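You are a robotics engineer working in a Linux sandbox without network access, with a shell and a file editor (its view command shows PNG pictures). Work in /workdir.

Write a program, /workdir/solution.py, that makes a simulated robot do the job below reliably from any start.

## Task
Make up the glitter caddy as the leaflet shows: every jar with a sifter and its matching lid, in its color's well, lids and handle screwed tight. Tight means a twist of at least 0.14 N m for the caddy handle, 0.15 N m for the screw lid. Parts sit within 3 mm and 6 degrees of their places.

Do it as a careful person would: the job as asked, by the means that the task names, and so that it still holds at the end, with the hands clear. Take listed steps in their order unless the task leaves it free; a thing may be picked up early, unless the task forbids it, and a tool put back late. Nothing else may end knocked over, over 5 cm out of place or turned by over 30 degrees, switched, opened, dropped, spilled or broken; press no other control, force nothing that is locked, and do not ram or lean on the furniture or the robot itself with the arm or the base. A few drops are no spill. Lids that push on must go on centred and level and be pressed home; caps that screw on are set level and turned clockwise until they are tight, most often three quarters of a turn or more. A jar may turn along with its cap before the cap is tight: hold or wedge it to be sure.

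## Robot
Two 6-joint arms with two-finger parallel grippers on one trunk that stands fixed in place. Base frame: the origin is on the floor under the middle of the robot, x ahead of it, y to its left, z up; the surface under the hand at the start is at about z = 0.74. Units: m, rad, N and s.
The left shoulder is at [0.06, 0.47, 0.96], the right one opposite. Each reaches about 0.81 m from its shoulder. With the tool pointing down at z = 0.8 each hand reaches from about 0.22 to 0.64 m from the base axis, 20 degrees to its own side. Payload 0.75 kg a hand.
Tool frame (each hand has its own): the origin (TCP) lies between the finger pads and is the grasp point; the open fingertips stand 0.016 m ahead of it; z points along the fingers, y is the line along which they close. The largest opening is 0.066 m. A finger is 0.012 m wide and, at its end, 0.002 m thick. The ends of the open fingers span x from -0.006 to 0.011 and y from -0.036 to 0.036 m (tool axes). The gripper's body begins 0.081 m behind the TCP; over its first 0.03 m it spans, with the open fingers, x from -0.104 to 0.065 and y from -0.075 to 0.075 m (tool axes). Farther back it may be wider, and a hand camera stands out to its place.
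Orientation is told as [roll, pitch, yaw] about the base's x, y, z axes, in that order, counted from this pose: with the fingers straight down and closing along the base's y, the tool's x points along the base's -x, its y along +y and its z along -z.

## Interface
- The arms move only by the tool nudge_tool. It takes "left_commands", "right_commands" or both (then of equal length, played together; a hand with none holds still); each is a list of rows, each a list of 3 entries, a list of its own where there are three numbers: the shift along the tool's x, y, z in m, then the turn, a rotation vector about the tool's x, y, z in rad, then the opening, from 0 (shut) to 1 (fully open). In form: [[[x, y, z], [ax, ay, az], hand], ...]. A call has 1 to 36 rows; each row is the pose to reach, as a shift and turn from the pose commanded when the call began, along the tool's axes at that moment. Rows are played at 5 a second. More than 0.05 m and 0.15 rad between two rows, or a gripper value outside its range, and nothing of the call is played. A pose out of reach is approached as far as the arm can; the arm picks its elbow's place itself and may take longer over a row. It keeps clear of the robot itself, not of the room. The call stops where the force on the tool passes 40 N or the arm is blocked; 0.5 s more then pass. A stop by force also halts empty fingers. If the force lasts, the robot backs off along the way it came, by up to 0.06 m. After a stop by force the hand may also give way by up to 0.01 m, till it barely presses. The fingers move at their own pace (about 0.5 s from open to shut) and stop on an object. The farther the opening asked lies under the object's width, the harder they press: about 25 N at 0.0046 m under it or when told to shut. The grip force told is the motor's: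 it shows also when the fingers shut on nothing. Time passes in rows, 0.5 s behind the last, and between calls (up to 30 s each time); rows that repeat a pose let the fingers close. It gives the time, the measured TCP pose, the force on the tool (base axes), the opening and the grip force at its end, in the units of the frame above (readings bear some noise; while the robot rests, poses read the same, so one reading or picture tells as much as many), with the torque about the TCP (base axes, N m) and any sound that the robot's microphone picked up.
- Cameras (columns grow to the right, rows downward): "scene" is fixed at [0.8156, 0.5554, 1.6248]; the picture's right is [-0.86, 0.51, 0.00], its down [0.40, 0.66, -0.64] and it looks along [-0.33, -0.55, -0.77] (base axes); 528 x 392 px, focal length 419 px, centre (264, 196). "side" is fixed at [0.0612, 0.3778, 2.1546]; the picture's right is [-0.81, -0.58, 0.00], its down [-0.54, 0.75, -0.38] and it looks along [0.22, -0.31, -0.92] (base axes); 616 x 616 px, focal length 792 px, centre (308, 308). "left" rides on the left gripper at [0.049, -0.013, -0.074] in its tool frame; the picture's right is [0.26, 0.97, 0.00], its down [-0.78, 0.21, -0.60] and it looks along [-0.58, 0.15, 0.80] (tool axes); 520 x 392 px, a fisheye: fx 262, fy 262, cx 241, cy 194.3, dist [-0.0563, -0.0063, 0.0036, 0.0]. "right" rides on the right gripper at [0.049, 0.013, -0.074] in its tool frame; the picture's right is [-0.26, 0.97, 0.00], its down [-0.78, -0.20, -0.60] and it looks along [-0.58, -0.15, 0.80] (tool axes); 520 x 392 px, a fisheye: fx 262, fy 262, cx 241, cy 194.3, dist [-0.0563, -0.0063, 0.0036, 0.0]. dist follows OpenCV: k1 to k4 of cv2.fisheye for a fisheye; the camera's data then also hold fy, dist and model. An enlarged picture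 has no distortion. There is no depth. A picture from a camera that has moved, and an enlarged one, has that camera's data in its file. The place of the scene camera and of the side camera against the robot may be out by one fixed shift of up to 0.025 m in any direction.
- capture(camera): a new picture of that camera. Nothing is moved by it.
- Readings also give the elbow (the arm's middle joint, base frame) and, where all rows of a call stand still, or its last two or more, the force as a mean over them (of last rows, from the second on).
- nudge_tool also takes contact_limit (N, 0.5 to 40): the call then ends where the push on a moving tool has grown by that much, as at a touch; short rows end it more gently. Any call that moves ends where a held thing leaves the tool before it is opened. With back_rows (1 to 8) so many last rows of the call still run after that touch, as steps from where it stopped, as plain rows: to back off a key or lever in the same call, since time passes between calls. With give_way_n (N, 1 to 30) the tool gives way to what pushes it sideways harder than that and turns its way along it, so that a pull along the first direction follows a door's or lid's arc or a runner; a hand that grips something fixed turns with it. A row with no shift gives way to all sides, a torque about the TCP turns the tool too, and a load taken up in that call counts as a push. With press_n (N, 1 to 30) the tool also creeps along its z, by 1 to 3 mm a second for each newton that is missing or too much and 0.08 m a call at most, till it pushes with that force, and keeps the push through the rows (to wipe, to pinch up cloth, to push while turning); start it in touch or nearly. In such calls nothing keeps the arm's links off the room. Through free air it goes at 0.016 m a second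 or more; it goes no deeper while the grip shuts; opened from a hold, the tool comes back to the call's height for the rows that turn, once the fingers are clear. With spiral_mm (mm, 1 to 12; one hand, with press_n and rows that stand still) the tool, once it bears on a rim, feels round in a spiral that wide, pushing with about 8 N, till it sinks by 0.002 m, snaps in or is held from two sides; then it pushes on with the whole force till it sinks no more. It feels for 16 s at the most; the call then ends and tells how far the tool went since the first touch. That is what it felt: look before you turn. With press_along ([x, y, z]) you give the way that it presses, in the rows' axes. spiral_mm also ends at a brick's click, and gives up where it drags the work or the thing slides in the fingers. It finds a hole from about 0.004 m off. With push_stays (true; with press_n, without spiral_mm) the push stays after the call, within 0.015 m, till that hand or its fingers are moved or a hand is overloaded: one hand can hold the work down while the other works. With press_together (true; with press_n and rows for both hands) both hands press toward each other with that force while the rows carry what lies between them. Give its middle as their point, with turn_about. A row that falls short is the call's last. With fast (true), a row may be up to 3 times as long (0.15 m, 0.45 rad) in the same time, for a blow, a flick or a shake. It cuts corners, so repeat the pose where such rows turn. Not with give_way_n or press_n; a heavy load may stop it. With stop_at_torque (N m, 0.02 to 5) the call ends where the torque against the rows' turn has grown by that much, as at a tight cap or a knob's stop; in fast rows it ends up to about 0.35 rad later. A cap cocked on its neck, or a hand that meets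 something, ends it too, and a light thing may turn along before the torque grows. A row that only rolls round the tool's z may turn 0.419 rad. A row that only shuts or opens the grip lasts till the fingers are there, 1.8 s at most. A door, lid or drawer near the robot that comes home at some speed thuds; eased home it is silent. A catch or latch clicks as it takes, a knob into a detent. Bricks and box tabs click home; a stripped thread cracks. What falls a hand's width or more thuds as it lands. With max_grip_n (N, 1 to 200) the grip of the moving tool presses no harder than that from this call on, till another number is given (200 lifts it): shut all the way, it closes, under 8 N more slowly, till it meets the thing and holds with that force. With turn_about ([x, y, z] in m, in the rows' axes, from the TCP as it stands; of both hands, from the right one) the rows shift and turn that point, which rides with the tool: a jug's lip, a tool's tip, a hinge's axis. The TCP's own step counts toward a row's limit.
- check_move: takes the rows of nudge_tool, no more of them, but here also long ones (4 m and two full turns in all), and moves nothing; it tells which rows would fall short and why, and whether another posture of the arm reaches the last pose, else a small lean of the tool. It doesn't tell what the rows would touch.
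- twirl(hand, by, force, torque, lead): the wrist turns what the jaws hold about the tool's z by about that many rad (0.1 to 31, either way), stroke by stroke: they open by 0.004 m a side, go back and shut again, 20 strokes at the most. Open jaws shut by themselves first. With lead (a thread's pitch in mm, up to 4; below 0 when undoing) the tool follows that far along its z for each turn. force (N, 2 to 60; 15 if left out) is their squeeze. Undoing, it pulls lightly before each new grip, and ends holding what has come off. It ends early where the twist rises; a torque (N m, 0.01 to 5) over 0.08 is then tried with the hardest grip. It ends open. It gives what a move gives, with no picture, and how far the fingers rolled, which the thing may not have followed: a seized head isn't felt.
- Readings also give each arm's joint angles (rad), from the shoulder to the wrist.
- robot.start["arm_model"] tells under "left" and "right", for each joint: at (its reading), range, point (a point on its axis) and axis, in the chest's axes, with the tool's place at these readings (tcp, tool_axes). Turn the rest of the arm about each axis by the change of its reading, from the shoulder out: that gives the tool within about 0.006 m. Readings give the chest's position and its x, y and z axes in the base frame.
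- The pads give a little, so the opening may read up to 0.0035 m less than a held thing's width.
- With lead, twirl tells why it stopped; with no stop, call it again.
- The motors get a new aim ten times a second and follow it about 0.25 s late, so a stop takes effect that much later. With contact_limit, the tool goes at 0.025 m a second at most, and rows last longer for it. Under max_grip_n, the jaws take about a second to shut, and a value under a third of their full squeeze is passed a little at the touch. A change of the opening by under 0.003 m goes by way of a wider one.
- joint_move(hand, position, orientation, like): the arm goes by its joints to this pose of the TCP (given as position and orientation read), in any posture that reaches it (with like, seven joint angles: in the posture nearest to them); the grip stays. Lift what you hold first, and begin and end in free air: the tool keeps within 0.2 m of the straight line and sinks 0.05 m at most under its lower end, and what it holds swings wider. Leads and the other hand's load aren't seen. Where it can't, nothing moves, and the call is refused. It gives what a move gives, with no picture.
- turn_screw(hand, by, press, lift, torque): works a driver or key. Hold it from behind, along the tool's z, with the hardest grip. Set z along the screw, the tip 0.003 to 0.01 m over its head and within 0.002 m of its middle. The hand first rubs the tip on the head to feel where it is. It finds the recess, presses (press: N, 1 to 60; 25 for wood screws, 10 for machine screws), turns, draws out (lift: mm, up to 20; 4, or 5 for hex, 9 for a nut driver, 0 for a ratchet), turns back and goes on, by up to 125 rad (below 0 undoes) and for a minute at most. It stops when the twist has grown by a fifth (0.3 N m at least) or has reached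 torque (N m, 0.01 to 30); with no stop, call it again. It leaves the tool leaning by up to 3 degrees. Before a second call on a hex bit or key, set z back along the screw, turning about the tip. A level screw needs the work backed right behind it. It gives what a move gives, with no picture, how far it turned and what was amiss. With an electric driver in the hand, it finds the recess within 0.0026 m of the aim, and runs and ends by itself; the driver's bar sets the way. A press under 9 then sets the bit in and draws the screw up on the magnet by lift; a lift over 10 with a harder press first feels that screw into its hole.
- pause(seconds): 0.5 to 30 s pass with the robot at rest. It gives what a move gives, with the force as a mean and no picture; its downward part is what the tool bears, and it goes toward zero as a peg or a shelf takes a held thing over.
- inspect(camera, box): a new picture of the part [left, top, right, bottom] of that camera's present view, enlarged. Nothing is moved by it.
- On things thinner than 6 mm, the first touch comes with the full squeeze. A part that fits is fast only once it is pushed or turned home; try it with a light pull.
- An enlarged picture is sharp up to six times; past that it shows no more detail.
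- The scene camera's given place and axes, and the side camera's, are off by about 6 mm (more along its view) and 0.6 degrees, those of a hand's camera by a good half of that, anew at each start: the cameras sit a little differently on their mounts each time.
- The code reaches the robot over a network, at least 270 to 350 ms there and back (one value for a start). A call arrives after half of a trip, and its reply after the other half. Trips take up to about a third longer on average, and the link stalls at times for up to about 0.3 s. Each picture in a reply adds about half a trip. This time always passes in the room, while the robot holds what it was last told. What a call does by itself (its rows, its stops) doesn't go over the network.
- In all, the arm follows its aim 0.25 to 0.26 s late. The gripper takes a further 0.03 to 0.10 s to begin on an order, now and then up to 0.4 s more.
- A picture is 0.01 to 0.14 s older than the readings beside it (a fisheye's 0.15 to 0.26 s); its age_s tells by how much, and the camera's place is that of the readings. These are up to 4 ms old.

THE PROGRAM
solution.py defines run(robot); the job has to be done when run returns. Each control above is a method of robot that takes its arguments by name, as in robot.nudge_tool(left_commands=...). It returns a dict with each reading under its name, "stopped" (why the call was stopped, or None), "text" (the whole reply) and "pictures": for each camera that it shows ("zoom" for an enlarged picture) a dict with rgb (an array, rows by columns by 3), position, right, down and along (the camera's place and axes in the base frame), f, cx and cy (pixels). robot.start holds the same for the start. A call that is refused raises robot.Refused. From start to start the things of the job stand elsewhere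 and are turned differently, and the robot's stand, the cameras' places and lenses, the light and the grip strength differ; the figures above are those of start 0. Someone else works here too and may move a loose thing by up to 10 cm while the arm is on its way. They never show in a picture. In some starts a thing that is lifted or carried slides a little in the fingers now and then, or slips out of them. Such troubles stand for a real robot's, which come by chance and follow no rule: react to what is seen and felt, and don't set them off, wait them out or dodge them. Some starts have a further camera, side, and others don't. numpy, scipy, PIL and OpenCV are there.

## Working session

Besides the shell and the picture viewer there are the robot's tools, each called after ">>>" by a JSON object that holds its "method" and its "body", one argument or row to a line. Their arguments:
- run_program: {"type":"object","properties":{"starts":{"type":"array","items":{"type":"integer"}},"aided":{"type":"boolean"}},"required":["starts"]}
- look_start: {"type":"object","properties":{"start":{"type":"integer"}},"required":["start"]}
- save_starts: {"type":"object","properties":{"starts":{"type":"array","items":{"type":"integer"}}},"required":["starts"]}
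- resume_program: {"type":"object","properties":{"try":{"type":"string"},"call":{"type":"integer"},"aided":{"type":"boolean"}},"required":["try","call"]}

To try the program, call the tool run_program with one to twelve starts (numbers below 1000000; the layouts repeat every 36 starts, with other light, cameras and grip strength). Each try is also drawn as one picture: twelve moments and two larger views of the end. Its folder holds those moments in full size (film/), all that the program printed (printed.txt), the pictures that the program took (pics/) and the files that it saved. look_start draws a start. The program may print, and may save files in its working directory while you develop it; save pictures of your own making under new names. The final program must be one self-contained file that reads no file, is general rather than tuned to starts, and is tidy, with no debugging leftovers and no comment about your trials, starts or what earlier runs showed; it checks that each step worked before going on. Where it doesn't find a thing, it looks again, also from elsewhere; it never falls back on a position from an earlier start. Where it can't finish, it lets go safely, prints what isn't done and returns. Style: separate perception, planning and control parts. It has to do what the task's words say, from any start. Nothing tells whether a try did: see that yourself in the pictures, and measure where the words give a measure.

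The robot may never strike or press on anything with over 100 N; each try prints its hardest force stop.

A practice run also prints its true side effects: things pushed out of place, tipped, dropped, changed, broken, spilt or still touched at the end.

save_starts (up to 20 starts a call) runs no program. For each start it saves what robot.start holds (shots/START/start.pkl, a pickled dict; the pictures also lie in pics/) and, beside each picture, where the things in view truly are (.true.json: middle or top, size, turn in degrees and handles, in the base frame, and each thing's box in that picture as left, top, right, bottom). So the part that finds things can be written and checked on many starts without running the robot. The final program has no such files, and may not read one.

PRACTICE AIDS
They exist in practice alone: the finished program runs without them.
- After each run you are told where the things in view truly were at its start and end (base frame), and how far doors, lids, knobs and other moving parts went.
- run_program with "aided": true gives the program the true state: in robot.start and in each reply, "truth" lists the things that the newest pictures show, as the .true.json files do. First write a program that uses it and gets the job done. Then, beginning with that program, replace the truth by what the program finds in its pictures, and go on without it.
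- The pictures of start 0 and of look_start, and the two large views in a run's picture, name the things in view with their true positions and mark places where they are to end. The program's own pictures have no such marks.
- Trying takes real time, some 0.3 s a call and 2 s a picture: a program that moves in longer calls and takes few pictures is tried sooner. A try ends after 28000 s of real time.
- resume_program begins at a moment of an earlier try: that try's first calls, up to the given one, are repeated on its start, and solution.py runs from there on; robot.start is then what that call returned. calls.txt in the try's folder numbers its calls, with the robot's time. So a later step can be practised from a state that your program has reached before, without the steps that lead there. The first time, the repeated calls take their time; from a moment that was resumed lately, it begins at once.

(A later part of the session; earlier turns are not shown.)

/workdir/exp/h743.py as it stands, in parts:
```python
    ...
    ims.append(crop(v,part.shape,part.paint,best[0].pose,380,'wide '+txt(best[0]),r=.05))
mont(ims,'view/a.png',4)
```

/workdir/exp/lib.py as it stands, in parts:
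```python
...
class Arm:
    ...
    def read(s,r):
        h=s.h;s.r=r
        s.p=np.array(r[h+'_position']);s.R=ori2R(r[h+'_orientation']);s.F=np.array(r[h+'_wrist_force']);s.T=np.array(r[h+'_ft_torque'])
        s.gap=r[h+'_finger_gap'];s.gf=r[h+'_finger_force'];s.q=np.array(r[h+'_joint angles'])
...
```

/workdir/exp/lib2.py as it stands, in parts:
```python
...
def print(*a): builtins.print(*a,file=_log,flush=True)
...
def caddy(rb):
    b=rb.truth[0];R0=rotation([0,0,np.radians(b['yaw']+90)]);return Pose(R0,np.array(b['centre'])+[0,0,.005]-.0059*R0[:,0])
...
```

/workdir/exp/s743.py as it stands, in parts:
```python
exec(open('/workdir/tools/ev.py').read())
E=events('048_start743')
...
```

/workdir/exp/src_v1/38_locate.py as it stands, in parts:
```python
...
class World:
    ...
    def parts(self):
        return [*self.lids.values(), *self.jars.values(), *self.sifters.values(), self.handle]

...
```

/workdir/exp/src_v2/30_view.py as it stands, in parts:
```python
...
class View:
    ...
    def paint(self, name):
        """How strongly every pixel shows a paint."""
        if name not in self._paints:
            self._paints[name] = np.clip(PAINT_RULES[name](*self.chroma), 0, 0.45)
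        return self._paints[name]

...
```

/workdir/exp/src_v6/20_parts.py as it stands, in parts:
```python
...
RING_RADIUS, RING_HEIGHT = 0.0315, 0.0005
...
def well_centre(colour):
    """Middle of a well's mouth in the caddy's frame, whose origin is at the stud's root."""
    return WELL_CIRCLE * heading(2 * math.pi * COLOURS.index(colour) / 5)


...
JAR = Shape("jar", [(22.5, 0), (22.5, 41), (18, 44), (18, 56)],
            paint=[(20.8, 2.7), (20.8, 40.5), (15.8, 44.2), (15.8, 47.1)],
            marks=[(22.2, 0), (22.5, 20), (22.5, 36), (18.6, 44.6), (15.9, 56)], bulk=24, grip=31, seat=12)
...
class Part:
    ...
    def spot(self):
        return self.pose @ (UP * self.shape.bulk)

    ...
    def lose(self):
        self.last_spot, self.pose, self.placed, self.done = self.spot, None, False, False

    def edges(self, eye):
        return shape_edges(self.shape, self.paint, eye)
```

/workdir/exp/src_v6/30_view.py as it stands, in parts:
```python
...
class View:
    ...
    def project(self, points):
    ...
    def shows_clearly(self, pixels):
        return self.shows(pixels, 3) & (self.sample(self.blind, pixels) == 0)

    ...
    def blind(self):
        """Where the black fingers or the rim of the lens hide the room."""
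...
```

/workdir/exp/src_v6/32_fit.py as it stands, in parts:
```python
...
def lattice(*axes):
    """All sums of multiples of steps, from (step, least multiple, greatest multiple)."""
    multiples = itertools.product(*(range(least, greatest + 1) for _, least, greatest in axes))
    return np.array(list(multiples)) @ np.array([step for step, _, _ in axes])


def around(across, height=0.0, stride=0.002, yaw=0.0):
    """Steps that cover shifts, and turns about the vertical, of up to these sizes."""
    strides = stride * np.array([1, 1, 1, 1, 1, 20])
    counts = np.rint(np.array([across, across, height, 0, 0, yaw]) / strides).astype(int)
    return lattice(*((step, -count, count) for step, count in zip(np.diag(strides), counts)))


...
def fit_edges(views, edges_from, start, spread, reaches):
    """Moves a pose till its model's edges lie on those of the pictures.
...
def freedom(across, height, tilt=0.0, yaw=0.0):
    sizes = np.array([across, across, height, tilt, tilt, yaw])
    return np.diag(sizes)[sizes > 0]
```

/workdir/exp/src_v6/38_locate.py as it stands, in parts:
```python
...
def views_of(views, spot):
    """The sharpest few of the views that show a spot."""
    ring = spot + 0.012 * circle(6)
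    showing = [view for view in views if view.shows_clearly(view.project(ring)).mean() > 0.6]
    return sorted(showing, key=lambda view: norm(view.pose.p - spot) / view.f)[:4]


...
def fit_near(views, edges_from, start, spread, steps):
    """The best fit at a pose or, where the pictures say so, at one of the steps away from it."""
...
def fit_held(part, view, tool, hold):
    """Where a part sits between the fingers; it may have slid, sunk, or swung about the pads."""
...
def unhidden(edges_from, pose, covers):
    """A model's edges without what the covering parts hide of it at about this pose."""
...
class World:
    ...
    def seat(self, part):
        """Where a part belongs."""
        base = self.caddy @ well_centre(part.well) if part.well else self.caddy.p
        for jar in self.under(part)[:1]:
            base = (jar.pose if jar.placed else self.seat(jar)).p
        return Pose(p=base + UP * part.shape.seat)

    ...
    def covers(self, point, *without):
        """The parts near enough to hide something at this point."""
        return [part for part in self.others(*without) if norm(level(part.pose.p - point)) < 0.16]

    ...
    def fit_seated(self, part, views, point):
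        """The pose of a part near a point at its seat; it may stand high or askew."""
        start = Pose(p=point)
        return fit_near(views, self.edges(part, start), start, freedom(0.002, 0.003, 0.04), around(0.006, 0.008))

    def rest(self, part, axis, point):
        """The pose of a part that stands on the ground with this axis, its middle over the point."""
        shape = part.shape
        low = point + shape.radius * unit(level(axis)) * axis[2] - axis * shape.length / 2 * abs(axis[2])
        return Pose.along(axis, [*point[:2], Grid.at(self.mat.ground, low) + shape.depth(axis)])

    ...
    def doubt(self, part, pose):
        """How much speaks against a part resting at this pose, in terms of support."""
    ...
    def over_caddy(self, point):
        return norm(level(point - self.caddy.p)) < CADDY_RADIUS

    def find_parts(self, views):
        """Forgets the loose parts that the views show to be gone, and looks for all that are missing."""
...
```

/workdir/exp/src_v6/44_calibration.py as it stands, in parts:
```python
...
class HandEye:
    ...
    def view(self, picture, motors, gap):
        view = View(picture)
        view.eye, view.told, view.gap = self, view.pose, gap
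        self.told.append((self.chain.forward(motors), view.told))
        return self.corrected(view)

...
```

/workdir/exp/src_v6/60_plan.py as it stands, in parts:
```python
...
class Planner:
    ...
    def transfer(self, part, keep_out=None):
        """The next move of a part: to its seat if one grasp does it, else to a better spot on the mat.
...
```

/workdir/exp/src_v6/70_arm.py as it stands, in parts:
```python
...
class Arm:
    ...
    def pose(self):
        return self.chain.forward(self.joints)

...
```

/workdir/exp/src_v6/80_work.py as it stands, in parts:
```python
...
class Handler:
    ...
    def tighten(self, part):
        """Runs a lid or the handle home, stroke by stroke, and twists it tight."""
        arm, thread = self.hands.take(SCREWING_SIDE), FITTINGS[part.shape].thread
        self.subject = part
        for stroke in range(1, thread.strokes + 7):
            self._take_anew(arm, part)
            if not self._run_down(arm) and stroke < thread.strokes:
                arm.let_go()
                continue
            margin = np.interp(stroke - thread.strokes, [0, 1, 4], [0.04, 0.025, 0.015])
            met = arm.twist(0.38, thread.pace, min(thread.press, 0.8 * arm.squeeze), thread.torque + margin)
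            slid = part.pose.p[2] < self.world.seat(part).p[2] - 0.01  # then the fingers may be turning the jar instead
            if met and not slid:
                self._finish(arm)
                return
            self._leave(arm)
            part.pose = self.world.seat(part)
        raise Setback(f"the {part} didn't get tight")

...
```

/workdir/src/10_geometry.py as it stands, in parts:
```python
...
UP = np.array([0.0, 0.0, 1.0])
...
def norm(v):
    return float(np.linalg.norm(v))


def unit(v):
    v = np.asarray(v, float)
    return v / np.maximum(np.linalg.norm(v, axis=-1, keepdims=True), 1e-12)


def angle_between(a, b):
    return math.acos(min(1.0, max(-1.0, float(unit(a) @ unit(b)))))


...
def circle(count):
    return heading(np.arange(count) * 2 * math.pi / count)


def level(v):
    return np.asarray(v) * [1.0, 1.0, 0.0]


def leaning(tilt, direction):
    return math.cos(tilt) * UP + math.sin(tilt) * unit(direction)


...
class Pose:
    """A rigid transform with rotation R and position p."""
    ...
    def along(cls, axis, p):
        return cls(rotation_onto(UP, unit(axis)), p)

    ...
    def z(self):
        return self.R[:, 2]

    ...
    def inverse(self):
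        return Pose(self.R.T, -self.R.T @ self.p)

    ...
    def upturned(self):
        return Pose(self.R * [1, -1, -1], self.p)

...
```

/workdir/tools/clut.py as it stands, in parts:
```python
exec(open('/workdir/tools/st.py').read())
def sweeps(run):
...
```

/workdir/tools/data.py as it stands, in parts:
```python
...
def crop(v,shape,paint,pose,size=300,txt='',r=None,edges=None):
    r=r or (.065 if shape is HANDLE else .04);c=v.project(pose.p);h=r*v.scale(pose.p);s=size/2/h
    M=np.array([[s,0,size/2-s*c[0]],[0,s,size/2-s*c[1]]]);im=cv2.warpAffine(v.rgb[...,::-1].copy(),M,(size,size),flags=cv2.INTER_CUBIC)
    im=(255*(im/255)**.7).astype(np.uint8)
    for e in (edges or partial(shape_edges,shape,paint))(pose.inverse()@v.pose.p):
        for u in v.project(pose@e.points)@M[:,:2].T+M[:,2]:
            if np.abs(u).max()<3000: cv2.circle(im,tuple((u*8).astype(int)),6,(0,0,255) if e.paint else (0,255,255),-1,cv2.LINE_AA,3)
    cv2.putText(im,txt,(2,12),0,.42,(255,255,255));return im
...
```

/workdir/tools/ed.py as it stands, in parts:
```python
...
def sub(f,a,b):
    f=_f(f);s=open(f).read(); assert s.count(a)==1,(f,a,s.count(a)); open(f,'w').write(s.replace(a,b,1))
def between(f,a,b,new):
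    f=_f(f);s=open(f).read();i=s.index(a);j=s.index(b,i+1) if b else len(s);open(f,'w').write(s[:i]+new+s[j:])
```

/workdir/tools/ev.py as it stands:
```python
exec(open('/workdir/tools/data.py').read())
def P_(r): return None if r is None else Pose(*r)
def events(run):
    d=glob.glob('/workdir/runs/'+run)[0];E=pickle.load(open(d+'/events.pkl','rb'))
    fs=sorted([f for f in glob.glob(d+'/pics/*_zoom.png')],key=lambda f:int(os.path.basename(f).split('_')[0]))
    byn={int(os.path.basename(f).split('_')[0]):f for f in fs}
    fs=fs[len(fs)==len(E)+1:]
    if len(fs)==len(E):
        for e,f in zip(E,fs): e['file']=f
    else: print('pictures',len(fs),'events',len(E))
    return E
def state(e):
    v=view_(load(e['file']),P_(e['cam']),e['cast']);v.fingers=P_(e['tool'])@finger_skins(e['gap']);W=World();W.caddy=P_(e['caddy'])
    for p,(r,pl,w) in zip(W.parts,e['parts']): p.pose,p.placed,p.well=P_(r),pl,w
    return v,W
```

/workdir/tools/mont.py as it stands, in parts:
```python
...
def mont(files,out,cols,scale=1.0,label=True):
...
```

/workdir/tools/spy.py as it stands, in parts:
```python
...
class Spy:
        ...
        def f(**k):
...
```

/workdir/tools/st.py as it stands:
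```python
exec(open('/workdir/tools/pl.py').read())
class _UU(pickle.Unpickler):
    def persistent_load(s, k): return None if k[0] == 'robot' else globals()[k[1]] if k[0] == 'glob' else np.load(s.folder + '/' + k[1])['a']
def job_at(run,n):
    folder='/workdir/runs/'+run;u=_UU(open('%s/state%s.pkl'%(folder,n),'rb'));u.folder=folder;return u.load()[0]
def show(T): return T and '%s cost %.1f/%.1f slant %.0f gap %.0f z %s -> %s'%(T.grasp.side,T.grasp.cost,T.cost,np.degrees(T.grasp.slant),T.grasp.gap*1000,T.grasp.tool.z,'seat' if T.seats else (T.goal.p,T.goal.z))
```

```bash
cd /workdir && cat tools/ed.py; python - <<'EOF'
exec(open('tools/ed.py').read())
sub('38_','''    showing = [view for view in views if view.shows_clearly(view.project(ring)).mean() > 0.6]
''','''    showing = [view for view in views if view.shows_clearly(view.project(ring)).mean() > 0.6 and unit(view.pose.p - spot)[2] > 0.55]
''')
sub('38_','"""The sharpest few of the views that show a spot."""','"""The sharpest few of the views that show a spot from above."""')
sub('38_','''        start = Pose(p=point)
        return fit_near(views, self.edges(part, start), start, freedom(0.002, 0.003, 0.04), around(0.006, 0.008))
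''','''        start, half = Pose(p=point), part.shape.length / 2
        leans = lattice(([0.1 * half, 0, 0, 0, 0.1, 0], -5, 5), ([0, -0.1 * half, 0, 0.1, 0, 0], -5, 5), ([0, 0, 0.002, 0, 0, 0], 0, 3))
        return fit_near(views, self.edges(part, start), start, freedom(0.002, 0.003, 0.04), np.r_[around(0.006, 0.008), leans])
''')
EOF
cat > exp/seat2.py <<'EOF'
exec(open('/workdir/tools/ev.py').read())
def old(W,part,views,point):
    start=Pose(p=point);return fit_near(views,W.edges(part,start),start,freedom(.002,.003,.04),around(.006,.008))
def d(W,part,f):
    m=W.seat(part).inverse()@f.pose;return '%.2f %s t%.0f'%(f.support,np.round(m.p*1000),np.degrees(math.acos(min(1,m.z[2]))))
cnt=0;t0=time.time()
for run in sorted(os.path.basename(r) for r in glob.glob('/workdir/runs/04[78]_*')):
    E=events(run)
    for i,e in enumerate(E):
        if e['who'][-1] in('_finish','_take_anew'):
            v,W=state(e);tool=P_(e['tool'])
            j=[x for x in E[:i] if x['load'] is not None][-1]['load'];part=W.parts[j]
            a,b=old(W,part,[v],part.pose.p),W.fit_seated(part,[v],part.pose.p);cnt+=1
            if norm(a.pose.p-b.pose.p)>.0015 or angle_between(a.pose.z,b.pose.z)>.04 or a.support<.45 and part.shape is JAR: print(run,e['n'],part.paint,part.shape.name,e['who'][-1],d(W,part,a),'->',d(W,part,b),flush=True)
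print(cnt,time.time()-t0)
EOF
python exp/seat2.py
```

```text
import glob as _g
def _f(f): return '/workdir/'+f if '.' in f else _g.glob('/workdir/src/'+f+'*')[0]
def sub(f,a,b):
    f=_f(f);s=open(f).read(); assert s.count(a)==1,(f,a,s.count(a)); open(f,'w').write(s.replace(a,b,1))
def between(f,a,b,new):
    f=_f(f);s=open(f).read();i=s.index(a);j=s.index(b,i+1) if b else len(s);open(f,'w').write(s[:i]+new+s[j:])
047_start365 481 gold lid _finish 0.92 [ 1.  0. -2.] t2 -> 0.90 [1. 1. 0.] t0
047_start378 222 gold jar _finish 0.41 [0. 0. 0.] t1 -> 0.41 [0. 0. 0.] t1
047_start380 730 blue lid _take_anew 0.72 [-2. -2.  2.] t2 -> 0.75 [-1. -2.  3.] t0
047_start384 496 gold lid _finish 0.91 [ 1.  2. -2.] t2 -> 0.89 [ 1.  2. -0.] t1
047_start391 215 green jar _finish 0.81 [-2.  2.  2.] t2 -> 0.78 [-1.  1.  0.] t1
047_start392 441 gold lid _finish 0.91 [ 1.  1. -3.] t2 -> 0.88 [ 1.  2. -0.] t1
048_start720 496 gold lid _finish 0.90 [ 1. -0. -1.] t2 -> 0.88 [ 1.  0. -0.] t1
048_start724 248 white sifter _finish 0.99 [-0.  1.  1.] t0 -> 0.98 [ 1.  1. -1.] t1
048_start724 437 purple lid _finish 0.84 [ 2.  4. -2.] t2 -> 0.82 [ 2.  5. -0.] t0
048_start743 315 blue jar _finish 0.41 [ 2. -4. -0.] t1 -> 0.37 [ 1. 14. -1.] t28
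302 62.47542881965637
```

```bash
cd /workdir && cat > exp/h743b.py <<'EOF'
exec(open('/workdir/tools/ev.py').read())
E=events('048_start743');ims=[]
print([(e['n'],e['who'][-1]) for e in E if 315<=e['n']<545])
def d(W,part,f):
    m=W.seat(part).inverse()@f.pose;return '%.2f %s t%.0f L%.0f'%(f.support,np.round(m.p*1000),np.degrees(math.acos(min(1,m.z[2]))),f.length*1000)
for n in (315,538,540,542):
    e=[e for e in E if e['n']==n][0];v,W=state(e);part=W.jars[3];seat=W.seat(part)
    f=fit_edges([v],W.edges(part,seat),seat,freedom(.002,.003,.04),(.0035,.002))
    ims.append(crop(v,part.shape,part.paint,f.pose,380,'%d up '%n+d(W,part,f),r=.05,edges=W.edges(part,seat)))
    st=Pose.along(leaning(.33,[0,-1,0]),seat.p+[0,-.008,.004])
    f=fit_near([v],W.edges(part,st),st,freedom(.002,.002,.08),around(.004,.002))
    ims.append(crop(v,part.shape,part.paint,f.pose,380,'true '+d(W,part,f),r=.05,edges=W.edges(part,st)))
    f=W.fit_seated(part,[v],seat.p)
    ims.append(crop(v,part.shape,part.paint,f.pose,380,'now '+d(W,part,f),r=.05,edges=W.edges(part,seat)))
mont([ims[i] for i in (0,3,6,9,1,4,7,10,2,5,8,11)],'view/a.png',4)
EOF
python exp/h743b.py
```

```text
[(315, '_finish'), (317, 'spot'), (325, 'check_hold'), (327, '_bring_over'), (339, '_finish'), (341, 'spot'), (347, 'check_hold'), (349, '_bring_over'), (359, '_finish'), (362, 'spot'), (368, 'check_hold'), (370, '_bring_over'), (382, '_finish'), (384, 'spot'), (392, 'check_hold'), (394, '_bring_over'), (402, '_finish'), (404, 'spot'), (414, 'check_hold'), (416, '_bring_over'), (428, '_bring_over'), (434, '_bring_over'), (440, '_bring_over'), (449, '_bring_over'), (458, 'check_hold'), (461, '_bring_over'), (466, 'spot'), (469, 'look'), (471, 'look'), (473, 'look'), (475, 'look'), (477, 'spot'), (483, 'check_hold'), (485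, '_bring_over'), (494, '_bring_over'), (504, '_bring_over'), (516, '_bring_over'), (523, '_bring_over'), (525, 'check_hold'), (528, '_bring_over'), (533, 'spot'), (536, 'look'), (538, 'look'), (540, 'look'), (542, 'look'), (544, 'spot')]
```

View /workdir/view/a.png

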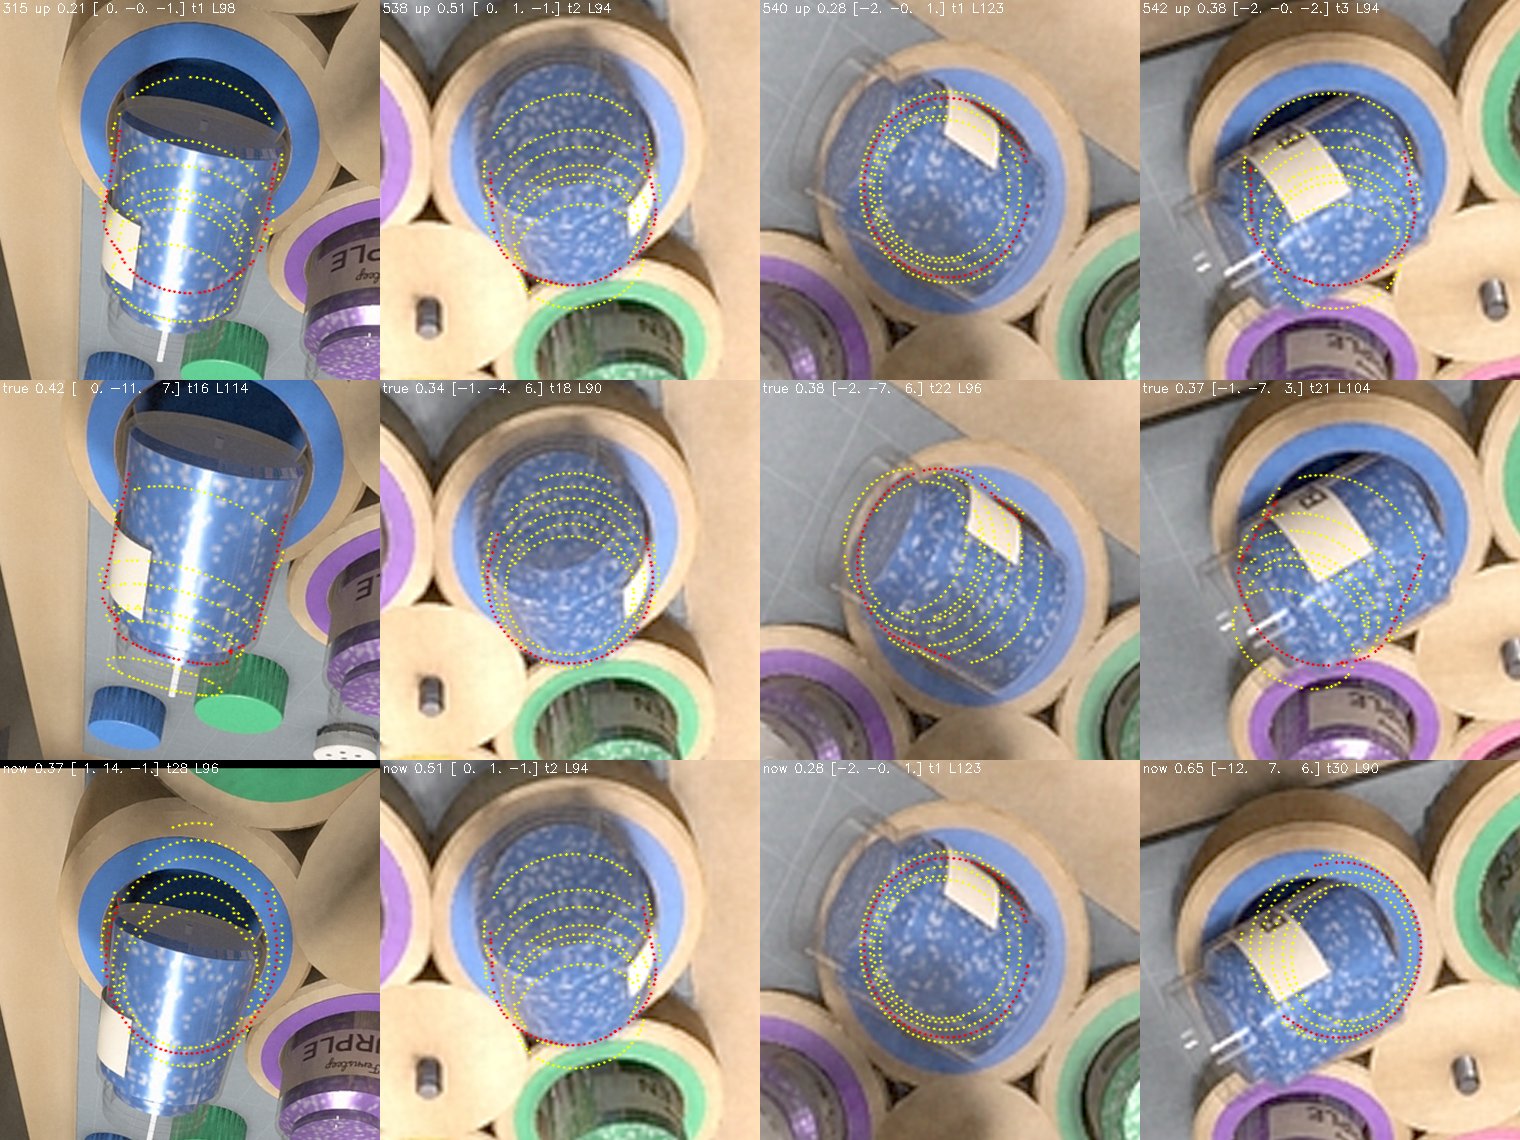

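```bash
cd /workdir && python - <<'EOF'
exec(open('tools/ed.py').read())
between('38_','        start, half = Pose(p=point), part','\n    def rest(','''        start = Pose(p=point)
        return fit_near(views, self.edges(part, start), start, freedom(0.002, 0.003, 0.04), around(0.006, 0.008))
''')
EOF
cat tools/pl.py | head -20; cat > exp/h743c.py <<'EOF'
exec(open('/workdir/tools/st.py').read())
E=events('048_start743');ims=[]
def d(W,part,f):
    m=W.seat(part).inverse()@f.pose;return '%.2f %s t%.0f L%.0f'%(f.support,np.round(m.p*1000),np.degrees(math.acos(min(1,m.z[2]))),f.length*1000)
_fl=fit_loose
def fit_loose(p,v,W,s):
    r=_fl(p,v,W,s)
    if p.shape is JAR: print('   loose',d(W,W.jars[3],r),r.pose.z)
    return r
for ns in ((471,473,475),(538,540,542)):
    J=job_at('048_start743',ns[-1]);W=J.world
    V=[state([e for e in E if e['n']==n][0])[0] for n in ns]
    for p in W.jars+[s for s in W.sifters if s.placed]: print(p,d(W,p,W.fit_seated(p,V,p.pose.p)),[round(W.fit_seated(p,[v],p.pose.p).support,2) for v in V])
    part=W.jars[3];part.lose();W.find_parts(V);print(part.pose and (part.pose.p,part.pose.z))
    if part.pose:
        ims+=[crop(v,part.shape,part.paint,part.pose,380,r=.05,edges=W.edges(part,part.pose)) for v in V]
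        print(show(J.planner.transfer(part)))
mont(ims,'view/a.png',3)
EOF
python exp/h743c.py
```

```text
exec(open('/workdir/tools/ev.py').read())
np.set_printoptions(precision=2,suppress=True,linewidth=200)
def planner_at(run,n):
    d=glob.glob('/workdir/runs/'+run)[0];E=events(run);e=[e for e in E if e['n']<=n][-1];v,W=state(e)
    maps=sorted(glob.glob(d+'/map*.pkl'),key=lambda f:int(os.path.basename(f)[3:-4]));M=pickle.load(open([f for f in maps if int(os.path.basename(f)[3:-4])<=n][-1],'rb'))
    W.clutter=np.float64(M['clutter']);m=Mat.__new__(Mat);m.margin=np.float64(M['margin']);m.openness=np.float64(M['openness']);m.corner=Grid.POINTS[m.margin>0].min(0);m.ground=np.where(m.margin>0,MAT_TOP,TABLE_TOP);W.mat=m
    st=pickle.load(open('/workdir/shots/0/start.pkl','rb'))
    ch={s:Chain(st['arm_model'][s],np.round(st['chest position'],3)) for s in SIDES}
    for c in ch.values(): c.wall=m.corner[1]-TABLE_BORDER
    return W,Planner(W,ch),e
jar for the pink well 0.80 [ 0. -2.  0.] t1 L116 [0.45, 0.8, 1.05]
jar for the gold well 0.59 [ 1.  1. -1.] t1 L226 [0.64, 0.66, 0.64]
jar for the green well 0.73 [-0.  1.  0.] t0 L258 [0.76, 0.74, 0.74]
jar for the blue well 0.32 [-6. -0.  1.] t0 L304 [0.49, 0.44, 0.45]
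jar for the purple well 0.63 [-2. -1.  0.] t3 L134 [0.83, 0.73, 0.92]
sifter for the purple well 0.82 [ 0. -0. -0.] t1 L303 [0.87, 0.94, 0.74]
sifter for the pink well 0.65 [ 1.  1. -0.] t1 L222 [0.0, 0.75, 0.6]
   loose 0.00 [180.  31.  63.] t0 L0 [0. 0. 1.]
   loose 0.00 [ -6. -59.  63.] t0 L0 [0. 0. 1.]
   loose 0.00 [-63.  16.  63.] t0 L0 [0. 0. 1.]
   loose 0.35 [-4. -1.  1.] t124 L489 [ 0.2   0.8  -0.56]
   loose 0.30 [-9. -0. 13.] t30 L464 [-0.08 -0.49  0.87]
   loose 0.35 [-4. -1.  1.] t124 L488 [ 0.2   0.8  -0.57]
None
jar for the pink well 0.78 [ 0. -2.  1.] t1 L136 [0.74, 0.56, 1.02]
jar for the gold well 0.60 [ 1. -0.  0.] t1 L226 [0.63, 0.67, 0.7]
jar for the green well 0.75 [-1.  0.  1.] t1 L279 [0.72, 0.82, 0.79]
jar for the blue well 0.42 [  1.   9. -10.] t1 L326 [0.61, 0.43, 0.38]
jar for the purple well 0.57 [-2. -1.  1.] t2 L132 [0.65, 0.34, 0.83]
sifter for the purple well 0.75 [-0.  0.  0.] t1 L339 [0.8, 0.88, 0.62]
sifter for the pink well 0.52 [1. 1. 0.] t1 L228 [0.0, 0.58, 0.49]
   loose 0.00 [180.  34.  63.] t0 L0 [0. 0. 1.]
   loose 0.00 [-57.  16.  63.] t0 L0 [0. 0. 1.]
   loose 0.39 [-2.  1.  1.] t126 L490 [ 0.18  0.79 -0.58]
   loose 0.36 [-2.  0.  3.] t126 L490 [ 0.18  0.79 -0.59]
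   loose 0.35 [-2.  0.  3.] t126 L490 [ 0.18  0.79 -0.59]
(array([ 0.36, -0.15,  0.78]), array([ 0.18,  0.79, -0.58]))
right cost 0.2/3.6 slant 90 gap 63 z [-0.19 -0.56 -0.81] -> (array([ 0.43, -0.41,  0.77]), array([0.5 , 0.87, 0.  ]))
```

View /workdir/view/a.png

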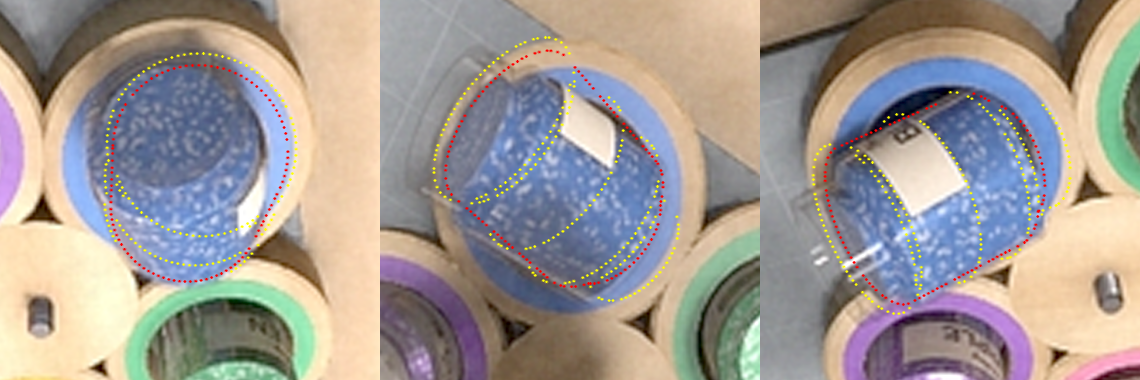

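```bash
cd /workdir && cat > exp/h743d.py <<'EOF'
exec(open('/workdir/tools/st.py').read())
E=events('048_start743');ims=[]
def d(W,part,f):
    m=W.seat(part).inverse()@f.pose;return '%.2f %s t%.0f L%.0f w%.3f'%(f.support,np.round(m.p*1000),np.degrees(math.acos(min(1,m.z[2]))),f.length*1000,f.worth)
def masked(v,W,colour,lo=0.0,hi=.004):
    w=copy.copy(v);w.blind=v.blind.copy()
    rings=[np.int32(v.project(W.caddy@(well_centre(colour)+(RING_RADIUS+r)*circle(48)))) for r in (lo,hi)]
    cv2.fillPoly(w.blind,rings,1);return w
for ns in ((471,473,475),(538,540,542),(315,)):
    J=job_at('048_start743',ns[-1]);W=J.world;part=W.jars[3];seat=W.seat(part)
    V=[state([e for e in E if e['n']==n][0])[0] for n in ns]
    M=[masked(v,W,'blue') for v in V]
    for name,U in (('plain',V),('masked',M)):
        print(ns,name,'seated',d(W,part,W.fit_seated(part,U,seat.p)))
        st=Pose.along([-.1,-.8,.58],seat.p+[0,-.008,.004])
        for s in (st,st.upturned()):
            for ed in (W.edges(part,s),unhidden(part.edges,s,W.covers(s.p,part))):
                f=fit_edges(U,ed,s,freedom(.005,.002,.15,.15),(.007,.005,.003));print('    ',d(W,part,f),f.pose.z,'doubt %.2f'%W.doubt(Part(JAR,'blue'),f.pose))
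                if s is st and name=='masked' and len(ims)<6: ims+=[crop(v,part.shape,part.paint,f.pose,380,r=.05,edges=ed) for v in V]
mont(ims,'view/a.png',3)
EOF
python exp/h743d.py
```

```text
(471, 473, 475) plain seated 0.33 [-4. -1. -1.] t0 L297 w0.072
     0.38 [ 1. -8.  4.] t56 L466 w0.120 [ 0.02 -0.83  0.56] doubt 0.12
     0.36 [ 1. -8.  4.] t57 L490 w0.110 [-0.01 -0.84  0.55] doubt 0.12
     0.41 [-3. -3.  4.] t120 L482 w0.149 [-0.03  0.86 -0.5 ] doubt 0.24
     0.40 [-3. -3.  4.] t120 L488 w0.140 [-0.03  0.86 -0.5 ] doubt 0.24
(471, 473, 475) masked seated 0.31 [-4. -1. -0.] t0 L267 w0.055
     0.35 [ 1. -8.  4.] t57 L408 w0.095 [-0.   -0.83  0.55] doubt 0.12
     0.34 [ 0. -8.  4.] t57 L430 w0.090 [-0.03 -0.84  0.54] doubt 0.11
     0.35 [-3. -3.  4.] t121 L422 w0.100 [-0.01  0.86 -0.51] doubt 0.23
     0.35 [-3. -3.  4.] t120 L422 w0.097 [-0.01  0.86 -0.51] doubt 0.23
(538, 540, 542) plain seated 0.32 [-0. -2.  3.] t1 L328 w0.068
     0.35 [-1. -7.  4.] t58 L474 w0.103 [-0.09 -0.84  0.53] doubt 0.11
     0.35 [-1. -7.  4.] t59 L492 w0.106 [-0.1  -0.85  0.52] doubt 0.11
     0.37 [-3. -3.  4.] t122 L490 w0.120 [ 0.09  0.85 -0.53] doubt 0.23
     0.37 [-3. -2.  4.] t122 L492 w0.119 [ 0.09  0.85 -0.53] doubt 0.23
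(538, 540, 542) masked seated 0.34 [-2.  1. -1.] t1 L308 w0.079
     0.34 [-1. -8.  4.] t59 L414 w0.089 [-0.1  -0.85  0.52] doubt 0.11
     0.35 [-1. -8.  4.] t59 L434 w0.102 [-0.11 -0.85  0.51] doubt 0.11
     0.33 [-3. -3.  4.] t120 L405 w0.081 [ 0.09  0.86 -0.5 ] doubt 0.17
     0.33 [-3. -3.  4.] t120 L405 w0.083 [ 0.08  0.86 -0.5 ] doubt 0.17
(315,) plain seated 0.39 [ 1.  5. -9.] t2 L99 w0.059
     0.79 [  1. -14.   4.] t53 L120 w0.203 [ 0.06 -0.79  0.61] doubt 0.12
     0.74 [  1. -12.   5.] t54 L160 w0.218 [ 0.06 -0.81  0.58] doubt 0.12
     0.31 [ 1. -7.  4.] t128 L136 w0.042 [ 0.11  0.78 -0.61] doubt 0.21
     0.47 [ 1. -9.  4.] t132 L165 w0.108 [ 0.03  0.75 -0.66] doubt 0.20
(315,) masked seated 0.42 [ 2. -4. -0.] t1 L93 w0.067
     0.81 [  1. -13.   5.] t53 L116 w0.207 [ 0.06 -0.8   0.6 ] doubt 0.11
     0.78 [  1. -12.   5.] t54 L152 w0.226 [ 0.06 -0.81  0.58] doubt 0.12
     0.33 [ 0. -7.  4.] t129 L129 w0.045 [ 0.08  0.77 -0.63] doubt 0.21
     0.46 [ 1. -9.  4.] t132 L156 w0.104 [ 0.03  0.75 -0.66] doubt 0.20
```

View /workdir/view/a.png

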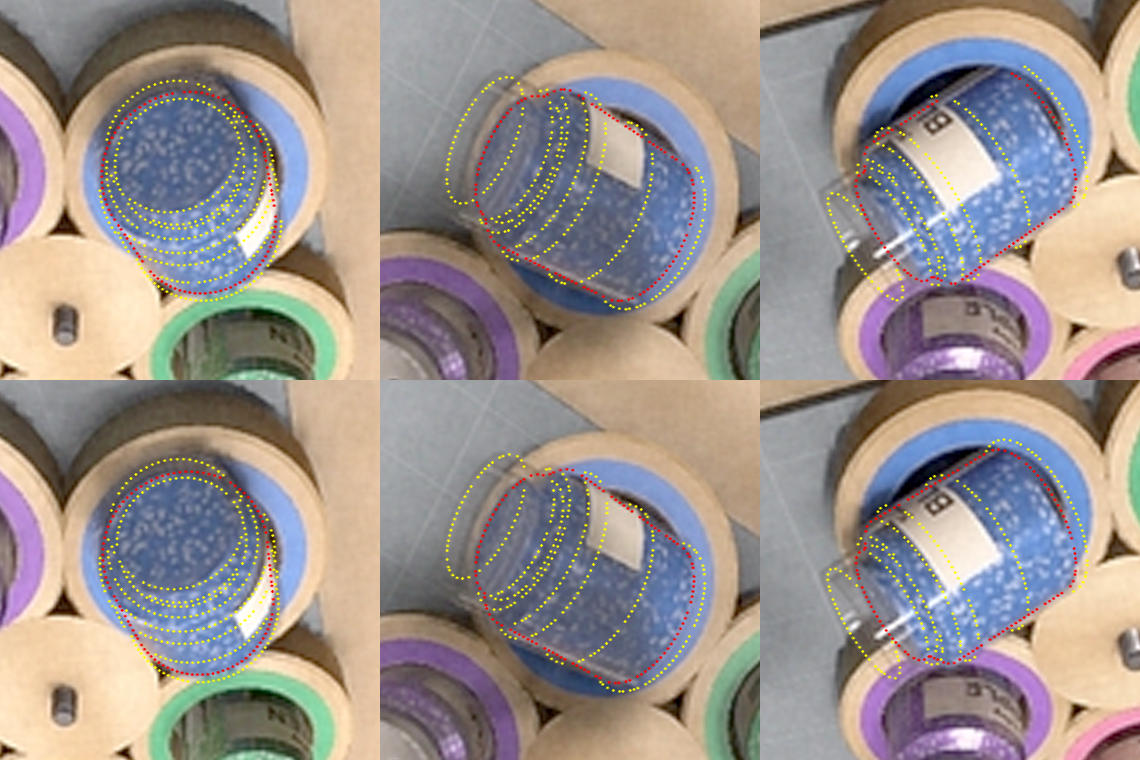

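```bash
cd /workdir && cat > exp/hold2.py <<'EOF'
exec(open('/workdir/tools/ev.py').read())
def masked(v,W,colour,lo=0.0,hi=.004):
    w=copy.copy(v);w.blind=v.blind.copy()
    rings=[np.int32(v.project(W.caddy@(well_centre(colour)+(RING_RADIUS+r)*circle(48)))) for r in (lo,hi)]
    cv2.fillPoly(w.blind,rings,1);return w
for run in sorted(os.path.basename(r) for r in glob.glob('/workdir/runs/04[78]_*')):
    E=events(run);first=None
    for i,e in enumerate(E):
        if e['load'] is None: first=None;continue
        v,W=state(e);part=W.parts[e['load']];tool=P_(e['tool'])
        if part.shape is not JAR: continue
        def txt(f):
            h=tool.inverse()@f.pose;return '%.2f L%3.0f g%s a%.0f'%(f.support,f.length*1000,np.round(h@(UP*part.shape.grip)*1000,1),np.degrees(math.atan2(-h.z[0],-h.z[2])))
        if first is None:
            first=tool.inverse()@fit_held(part,v,tool,P_(e['hold'])).pose;continue
        if not W.over_caddy(part.pose.p) and norm(level(part.pose.p-W.caddy.p))>.16: continue
        a=fit_held(part,v,tool,first);b=fit_held(part,masked(v,W,part.paint,0,.006),tool,first)
        foot=lambda P:P@(-UP*.028)
        print(run[4:],e['n'],part.paint[:2],txt(a),'d%.1f'%(1000*norm(foot(a.pose)-foot(tool@first))),'|',txt(b),'d%.1f'%(1000*norm(foot(b.pose)-foot(tool@first))))
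EOF
python exp/hold2.py
```

```text
start365 133 pu 0.80 L117 g[-0.4  0.1  9.3] a20 d0.5 | 0.79 L108 g[-0.4  0.1  9.4] a20 d0.5
start365 174 pi 0.72 L116 g[-1.2  0.2  7.2] a20 d0.1 | 0.71 L105 g[-1.3  0.2  7.3] a19 d0.3
start365 214 bl 0.78 L116 g[0.9 0.1 7.8] a20 d0.2 | 0.75 L110 g[0.9 0.1 7.8] a20 d0.2
start365 236 go 0.76 L120 g[0.6 0.4 8.1] a30 d0.8 | 0.80 L106 g[0.5 0.2 8.2] a30 d0.6
start365 266 gr 0.44 L123 g[ 2.2 -0.2  5.5] a33 d4.1 | 0.41 L105 g[ 0.1 -0.1  7.2] a30 d0.3
start365 274 gr 0.51 L120 g[ 0.4 -0.2  7.1] a31 d0.7 | 0.49 L 93 g[ 0.1 -0.   7.4] a30 d0.4
start378 142 pu 0.76 L 92 g[-1.7 -0.   6.3] a-0 d0.1 | 0.81 L 86 g[-1.7 -0.   6.3] a-0 d0.1
start378 164 pi 0.54 L122 g[-0.4  0.4  6.4] a29 d0.6 | 0.56 L114 g[-0.4  0.4  6.4] a29 d0.6
start378 190 bl 0.61 L117 g[0.6 0.3 8.5] a20 d0.4 | 0.64 L108 g[0.5 0.3 8.5] a20 d0.4
start378 211 go 0.69 L112 g[2.  0.2 7.3] a10 d0.4 | 0.70 L108 g[2.  0.2 7.2] a10 d0.4
start378 242 gr 0.73 L111 g[0.3 0.3 6.3] a10 d0.2 | 0.73 L105 g[0.3 0.2 6.3] a10 d0.2
start380 178 pu 0.54 L 78 g[ 1.  -0.4 11. ] a0 d0.6 | 0.54 L 78 g[ 1.  -0.4 11. ] a0 d0.6
start380 194 pu 0.76 L110 g[ 2.5  0.1 10.3] a11 d0.3 | 0.79 L100 g[ 2.5  0.1 10.3] a11 d0.3
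start380 225 pi 0.90 L 87 g[-0.7 -0.3  7.8] a-0 d0.7 | 0.90 L 87 g[-0.7 -0.3  7.8] a-0 d0.7
start380 242 pi 0.66 L119 g[ 2.1  0.2 10.1] a10 d0.3 | 0.67 L110 g[ 2.1  0.2 10.1] a10 d0.4
start380 261 bl 0.53 L120 g[-2.9  0.  12.9] a36 d0.7 | 0.54 L110 g[-3.1 -0.1 13. ] a36 d1.0
start380 288 go 0.73 L119 g[ 0.6 -0.3  6.8] a21 d0.2 | 0.77 L108 g[ 0.5 -0.3  6.8] a20 d0.2
start380 312 gr 0.61 L116 g[-0.2 -0.2  8.4] a20 d1.1 | 0.64 L105 g[-0.3 -0.2  8.4] a20 d1.2
start384 128 pu 0.70 L112 g[-2.7 -0.3  7.6] a19 d0.7 | 0.69 L106 g[-2.9 -0.3  7.8] a19 d1.0
start384 165 pi 0.79 L116 g[-0.1 -0.1  9.3] a20 d0.2 | 0.80 L106 g[-0.2 -0.1  9.4] a20 d0.3
start384 220 bl 0.76 L119 g[-0.3 -0.2 10.1] a19 d0.5 | 0.78 L108 g[-0.4 -0.2 10.1] a19 d0.6
start384 241 go 0.63 L120 g[-0.6  0.3  6.7] a30 d0.4 | 0.64 L108 g[-0.6  0.3  6.7] a30 d0.5
start384 261 gr 0.59 L119 g[-0.3  0.1  6.4] a25 d0.9 | 0.59 L106 g[0.2 0.  5.8] a25 d0.4
start391 112 pu 0.65 L129 g[0.2 0.1 8.2] a38 d0.6 | 0.76 L105 g[-0.6  0.5  8.9] a37 d1.6
start391 130 pi 0.63 L124 g[ 1.3 -0.2  8.9] a30 d0.6 | 0.67 L102 g[ 1.3 -0.1  8.8] a30 d0.6
start391 159 bl 0.66 L106 g[-2.   0.2  6.3] a20 d0.7 | 0.71 L 96 g[-2.   0.2  6.3] a20 d0.8
start391 181 go 0.65 L119 g[2.2 0.1 7.8] a10 d0.2 | 0.67 L106 g[2.2 0.1 7.8] a10 d0.2
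start391 203 gr 0.76 L112 g[0.6 0.2 7.6] a10 d0.4 | 0.81 L104 g[0.6 0.2 7.6] a10 d0.4
start392 103 pu 0.64 L 64 g[ 0.8 -0.2  7.6] a0 d0.5 | 0.64 L 64 g[ 0.8 -0.2  7.6] a0 d0.5
start392 120 pu 0.76 L114 g[1.6 0.1 9.1] a10 d0.2 | 0.75 L106 g[1.8 0.2 8.8] a10 d0.6
start392 152 pi 1.10 L 68 g[ 0.  -0.2  8.7] a0 d0.5 | 1.10 L 68 g[ 0.  -0.2  8.7] a0 d0.5
start392 168 pi 0.81 L117 g[0.8 0.2 8.3] a10 d0.3 | 0.83 L106 g[0.8 0.2 8.3] a10 d0.2
start392 195 bl 0.68 L104 g[-0.3  0.3  7.5] a-0 d0.3 | 0.70 L 96 g[-0.2  0.3  7.5] a-0 d0.3
start392 219 go 0.62 L120 g[-0.6 -0.4  7.5] a30 d0.7 | 0.65 L110 g[-0.7 -0.5  7.6] a30 d0.6
start392 246 gr 0.62 L117 g[-1.1 -0.2  8. ] a20 d0.1 | 0.64 L108 g[-1.2 -0.2  7.9] a20 d0.2
start720 143 pu 0.87 L112 g[-1.9 -0.4  7.9] a30 d0.2 | 0.88 L102 g[-1.9 -0.4  7.9] a29 d0.2
start720 166 pi 0.98 L 68 g[-1.2  0.3  6.4] a-1 d0.4 | 0.98 L 68 g[-1.2  0.3  6.4] a-1 d0.4
start720 183 pi 0.84 L111 g[-2.2 -0.6  7.5] a9 d0.2 | 0.88 L104 g[-2.2 -0.6  7.5] a9 d0.2
start720 212 bl 0.51 L126 g[-3.6  0.4 11. ] a37 d0.2 | 0.52 L114 g[-3.7  0.3 11.2] a37 d0.2
start720 239 go 0.70 L120 g[0.4 0.4 8.1] a20 d0.8 | 0.71 L111 g[0.4 0.4 8.1] a20 d0.9
start720 268 gr 0.73 L117 g[0.1 0.3 7.5] a20 d1.1 | 0.72 L106 g[0.1 0.3 7.5] a20 d1.2
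start723 169 pu 0.48 L123 g[-0.1 -0.5  8.6] a37 d0.7 | 0.49 L112 g[-0.2 -0.5  8.7] a37 d0.8
start723 193 pi 0.64 L123 g[-1.8 -0.5  7.6] a30 d0.9 | 0.66 L112 g[-2.  -0.5  7.9] a30 d1.3
start723 214 bl 0.55 L123 g[-1.9 -0.3 12.9] a21 d6.1 | 0.58 L117 g[-1.8 -0.3 12.9] a21 d6.0
start723 216 bl 0.67 L108 g[-1.3 -0.5 12.4] a21 d5.6 | 0.67 L100 g[-1.5 -0.5 12.5] a21 d5.7
start723 252 go 0.65 L106 g[ 9.4 -0.4  7.6] a-90 d0.6 | 0.65 L106 g[ 9.4 -0.4  7.6] a-90 d0.6
start723 284 go 0.64 L114 g[ 3.5 -0.4  6.5] a-65 d0.3 | 0.64 L114 g[ 3.5 -0.4  6.5] a-65 d0.3
start723 312 go 0.56 L119 g[1.3 0.2 8.1] a46 d0.3 | 0.56 L119 g[1.3 0.2 8.1] a46 d0.3
start723 327 go 0.60 L105 g[-0.7 -0.5  7.6] a-0 d0.4 | 0.58 L 96 g[-0.7 -0.4  7.6] a-0 d0.4
start723 350 gr 0.75 L 96 g[-0.1 -0.4  6.7] a10 d0.3 | 0.74 L 88 g[-0.1 -0.4  6.7] a10 d0.3
start724 127 gr 0.66 L123 g[-2.  -0.2  9.4] a29 d1.2 | 0.70 L104 g[-2.  -0.1  9.3] a29 d1.2
start724 146 go 0.58 L129 g[-0.2  0.3 10.4] a38 d0.5 | 0.59 L122 g[-0.2  0.3 10.3] a37 d0.4
start724 169 bl 0.72 L119 g[ 0.6  0.3 10.4] a20 d0.1 | 0.71 L112 g[ 0.1  0.5 10.9] a19 d1.0
start724 194 pi 0.77 L116 g[-1.2 -0.1  8.8] a20 d0.4 | 0.77 L105 g[-1.2 -0.2  8.8] a19 d0.3
start724 217 pu 0.77 L110 g[-1.1 -0.3  8.3] a0 d0.1 | 0.78 L102 g[-1.1 -0.3  8.3] a0 d0.1
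start733 145 pu 0.62 L122 g[1.8 0.2 9.3] a11 d0.1 | 0.61 L111 g[1.8 0.2 9.2] a11 d0.2
start733 163 pi 0.96 L 69 g[-0.8  0.   7.4] a0 d0.1 | 0.96 L 69 g[-0.8  0.   7.4] a0 d0.1
start733 179 pi 0.67 L122 g[1.5 0.3 9.6] a10 d0.7 | 0.67 L108 g[1.5 0.3 9.6] a10 d0.7
start733 198 bl 0.55 L130 g[-0.4 -0.2  8.1] a38 d0.8 | 0.53 L120 g[-0.4 -0.1  8.1] a38 d0.7
start733 224 go 0.83 L120 g[-0.   0.1  7.5] a21 d0.8 | 0.84 L111 g[-0.   0.1  7.5] a21 d0.8
start733 274 gr 0.64 L126 g[-2.6  0.  10.9] a38 d0.7 | 0.65 L119 g[-2.7  0.  11. ] a37 d0.9
start743 187 pu 0.79 L110 g[-0.8 -0.1  8.5] a10 d0.2 | 0.81 L100 g[-0.8 -0.1  8.5] a10 d0.2
start743 214 pi 1.14 L 62 g[-0.1 -0.3  7.6] a0 d0.7 | 1.14 L 62 g[-0.1 -0.3  7.6] a0 d0.7
start743 230 pi 0.91 L117 g[ 0.3 -0.1  8.4] a10 d0.2 | 0.92 L110 g[ 0.3 -0.1  8.4] a10 d0.3
start743 251 bl 0.53 L132 g[ 1.7 -0.4 30.8] a47 d17.3 | 0.43 L105 g[-3.6 -0.4 12.6] a36 d0.3
start743 253 bl 0.64 L 94 g[-3.3 -0.1 12.6] a36 d0.7 | 0.65 L 90 g[-3.3 -0.  12.5] a36 d0.7
start743 255 bl 0.66 L126 g[-3.3  0.1 12.4] a36 d0.7 | 0.64 L123 g[-3.3  0.1 12.4] a36 d0.7
start743 268 bl 0.66 L124 g[-3.3  0.  12.4] a38 d1.6 | 0.65 L123 g[-3.3 -0.  12.4] a38 d1.7
start743 275 bl 0.65 L124 g[-3.3  0.  12.4] a38 d1.9 | 0.63 L123 g[-3.3  0.  12.4] a38 d2.0
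start743 286 bl 0.61 L124 g[-3.5 -0.1 12.7] a40 d2.4 | 0.61 L120 g[-3.5 -0.1 12.7] a40 d2.4
start743 288 bl 0.72 L110 g[-3.5 -0.1 12.7] a40 d2.4 | 0.74 L100 g[-3.6 -0.1 12.7] a40 d2.4
start743 290 bl 0.53 L122 g[-3.4 -0.1 12.7] a40 d2.8 | 0.53 L117 g[-3.4 -0.1 12.7] a40 d2.7
start743 303 bl 0.50 L122 g[-3.4 -0.  12.8] a40 d2.7 | 0.52 L120 g[-3.4 -0.  12.7] a41 d3.0
start743 305 bl 0.64 L 81 g[-3.6 -0.2 13.4] a41 d2.4 | 0.64 L 74 g[-3.5 -0.  13.1] a40 d2.3
start743 307 bl 0.57 L 69 g[-3.5 -0.  12.9] a40 d2.5 | 0.60 L 60 g[-3.5  0.  13. ] a40 d2.4
start743 327 go 0.73 L124 g[ 0.6 -0.1  9.5] a19 d0.5 | 0.75 L112 g[ 0.6 -0.1  9.5] a19 d0.6
start743 349 gr 0.71 L123 g[ 0.8 -0.3 10. ] a20 d1.7 | 0.70 L116 g[ 0.8 -0.3 10. ] a20 d1.8
start753 157 pu 0.79 L104 g[-1.  -0.2  7.4] a10 d0.1 | 0.82 L 96 g[-1.  -0.2  7.5] a10 d0.1
start753 176 pi 0.66 L123 g[ 0.2 -0.7  8.8] a30 d0.2 | 0.69 L114 g[ 0.2 -0.8  8.8] a30 d0.2
start753 198 bl 0.62 L114 g[-1.4 -0.3  6.2] a19 d0.7 | 0.65 L105 g[-1.5 -0.3  6.2] a19 d0.8
start753 227 go 0.84 L110 g[-0.8 -0.5  6.7] a10 d0.2 | 0.83 L100 g[-0.8 -0.5  6.7] a10 d0.2
start753 253 gr 0.52 L 99 g[ 1.2 -0.5  5.2] a10 d0.2 | 0.53 L 94 g[ 1.2 -0.5  5.2] a10 d0.2
```

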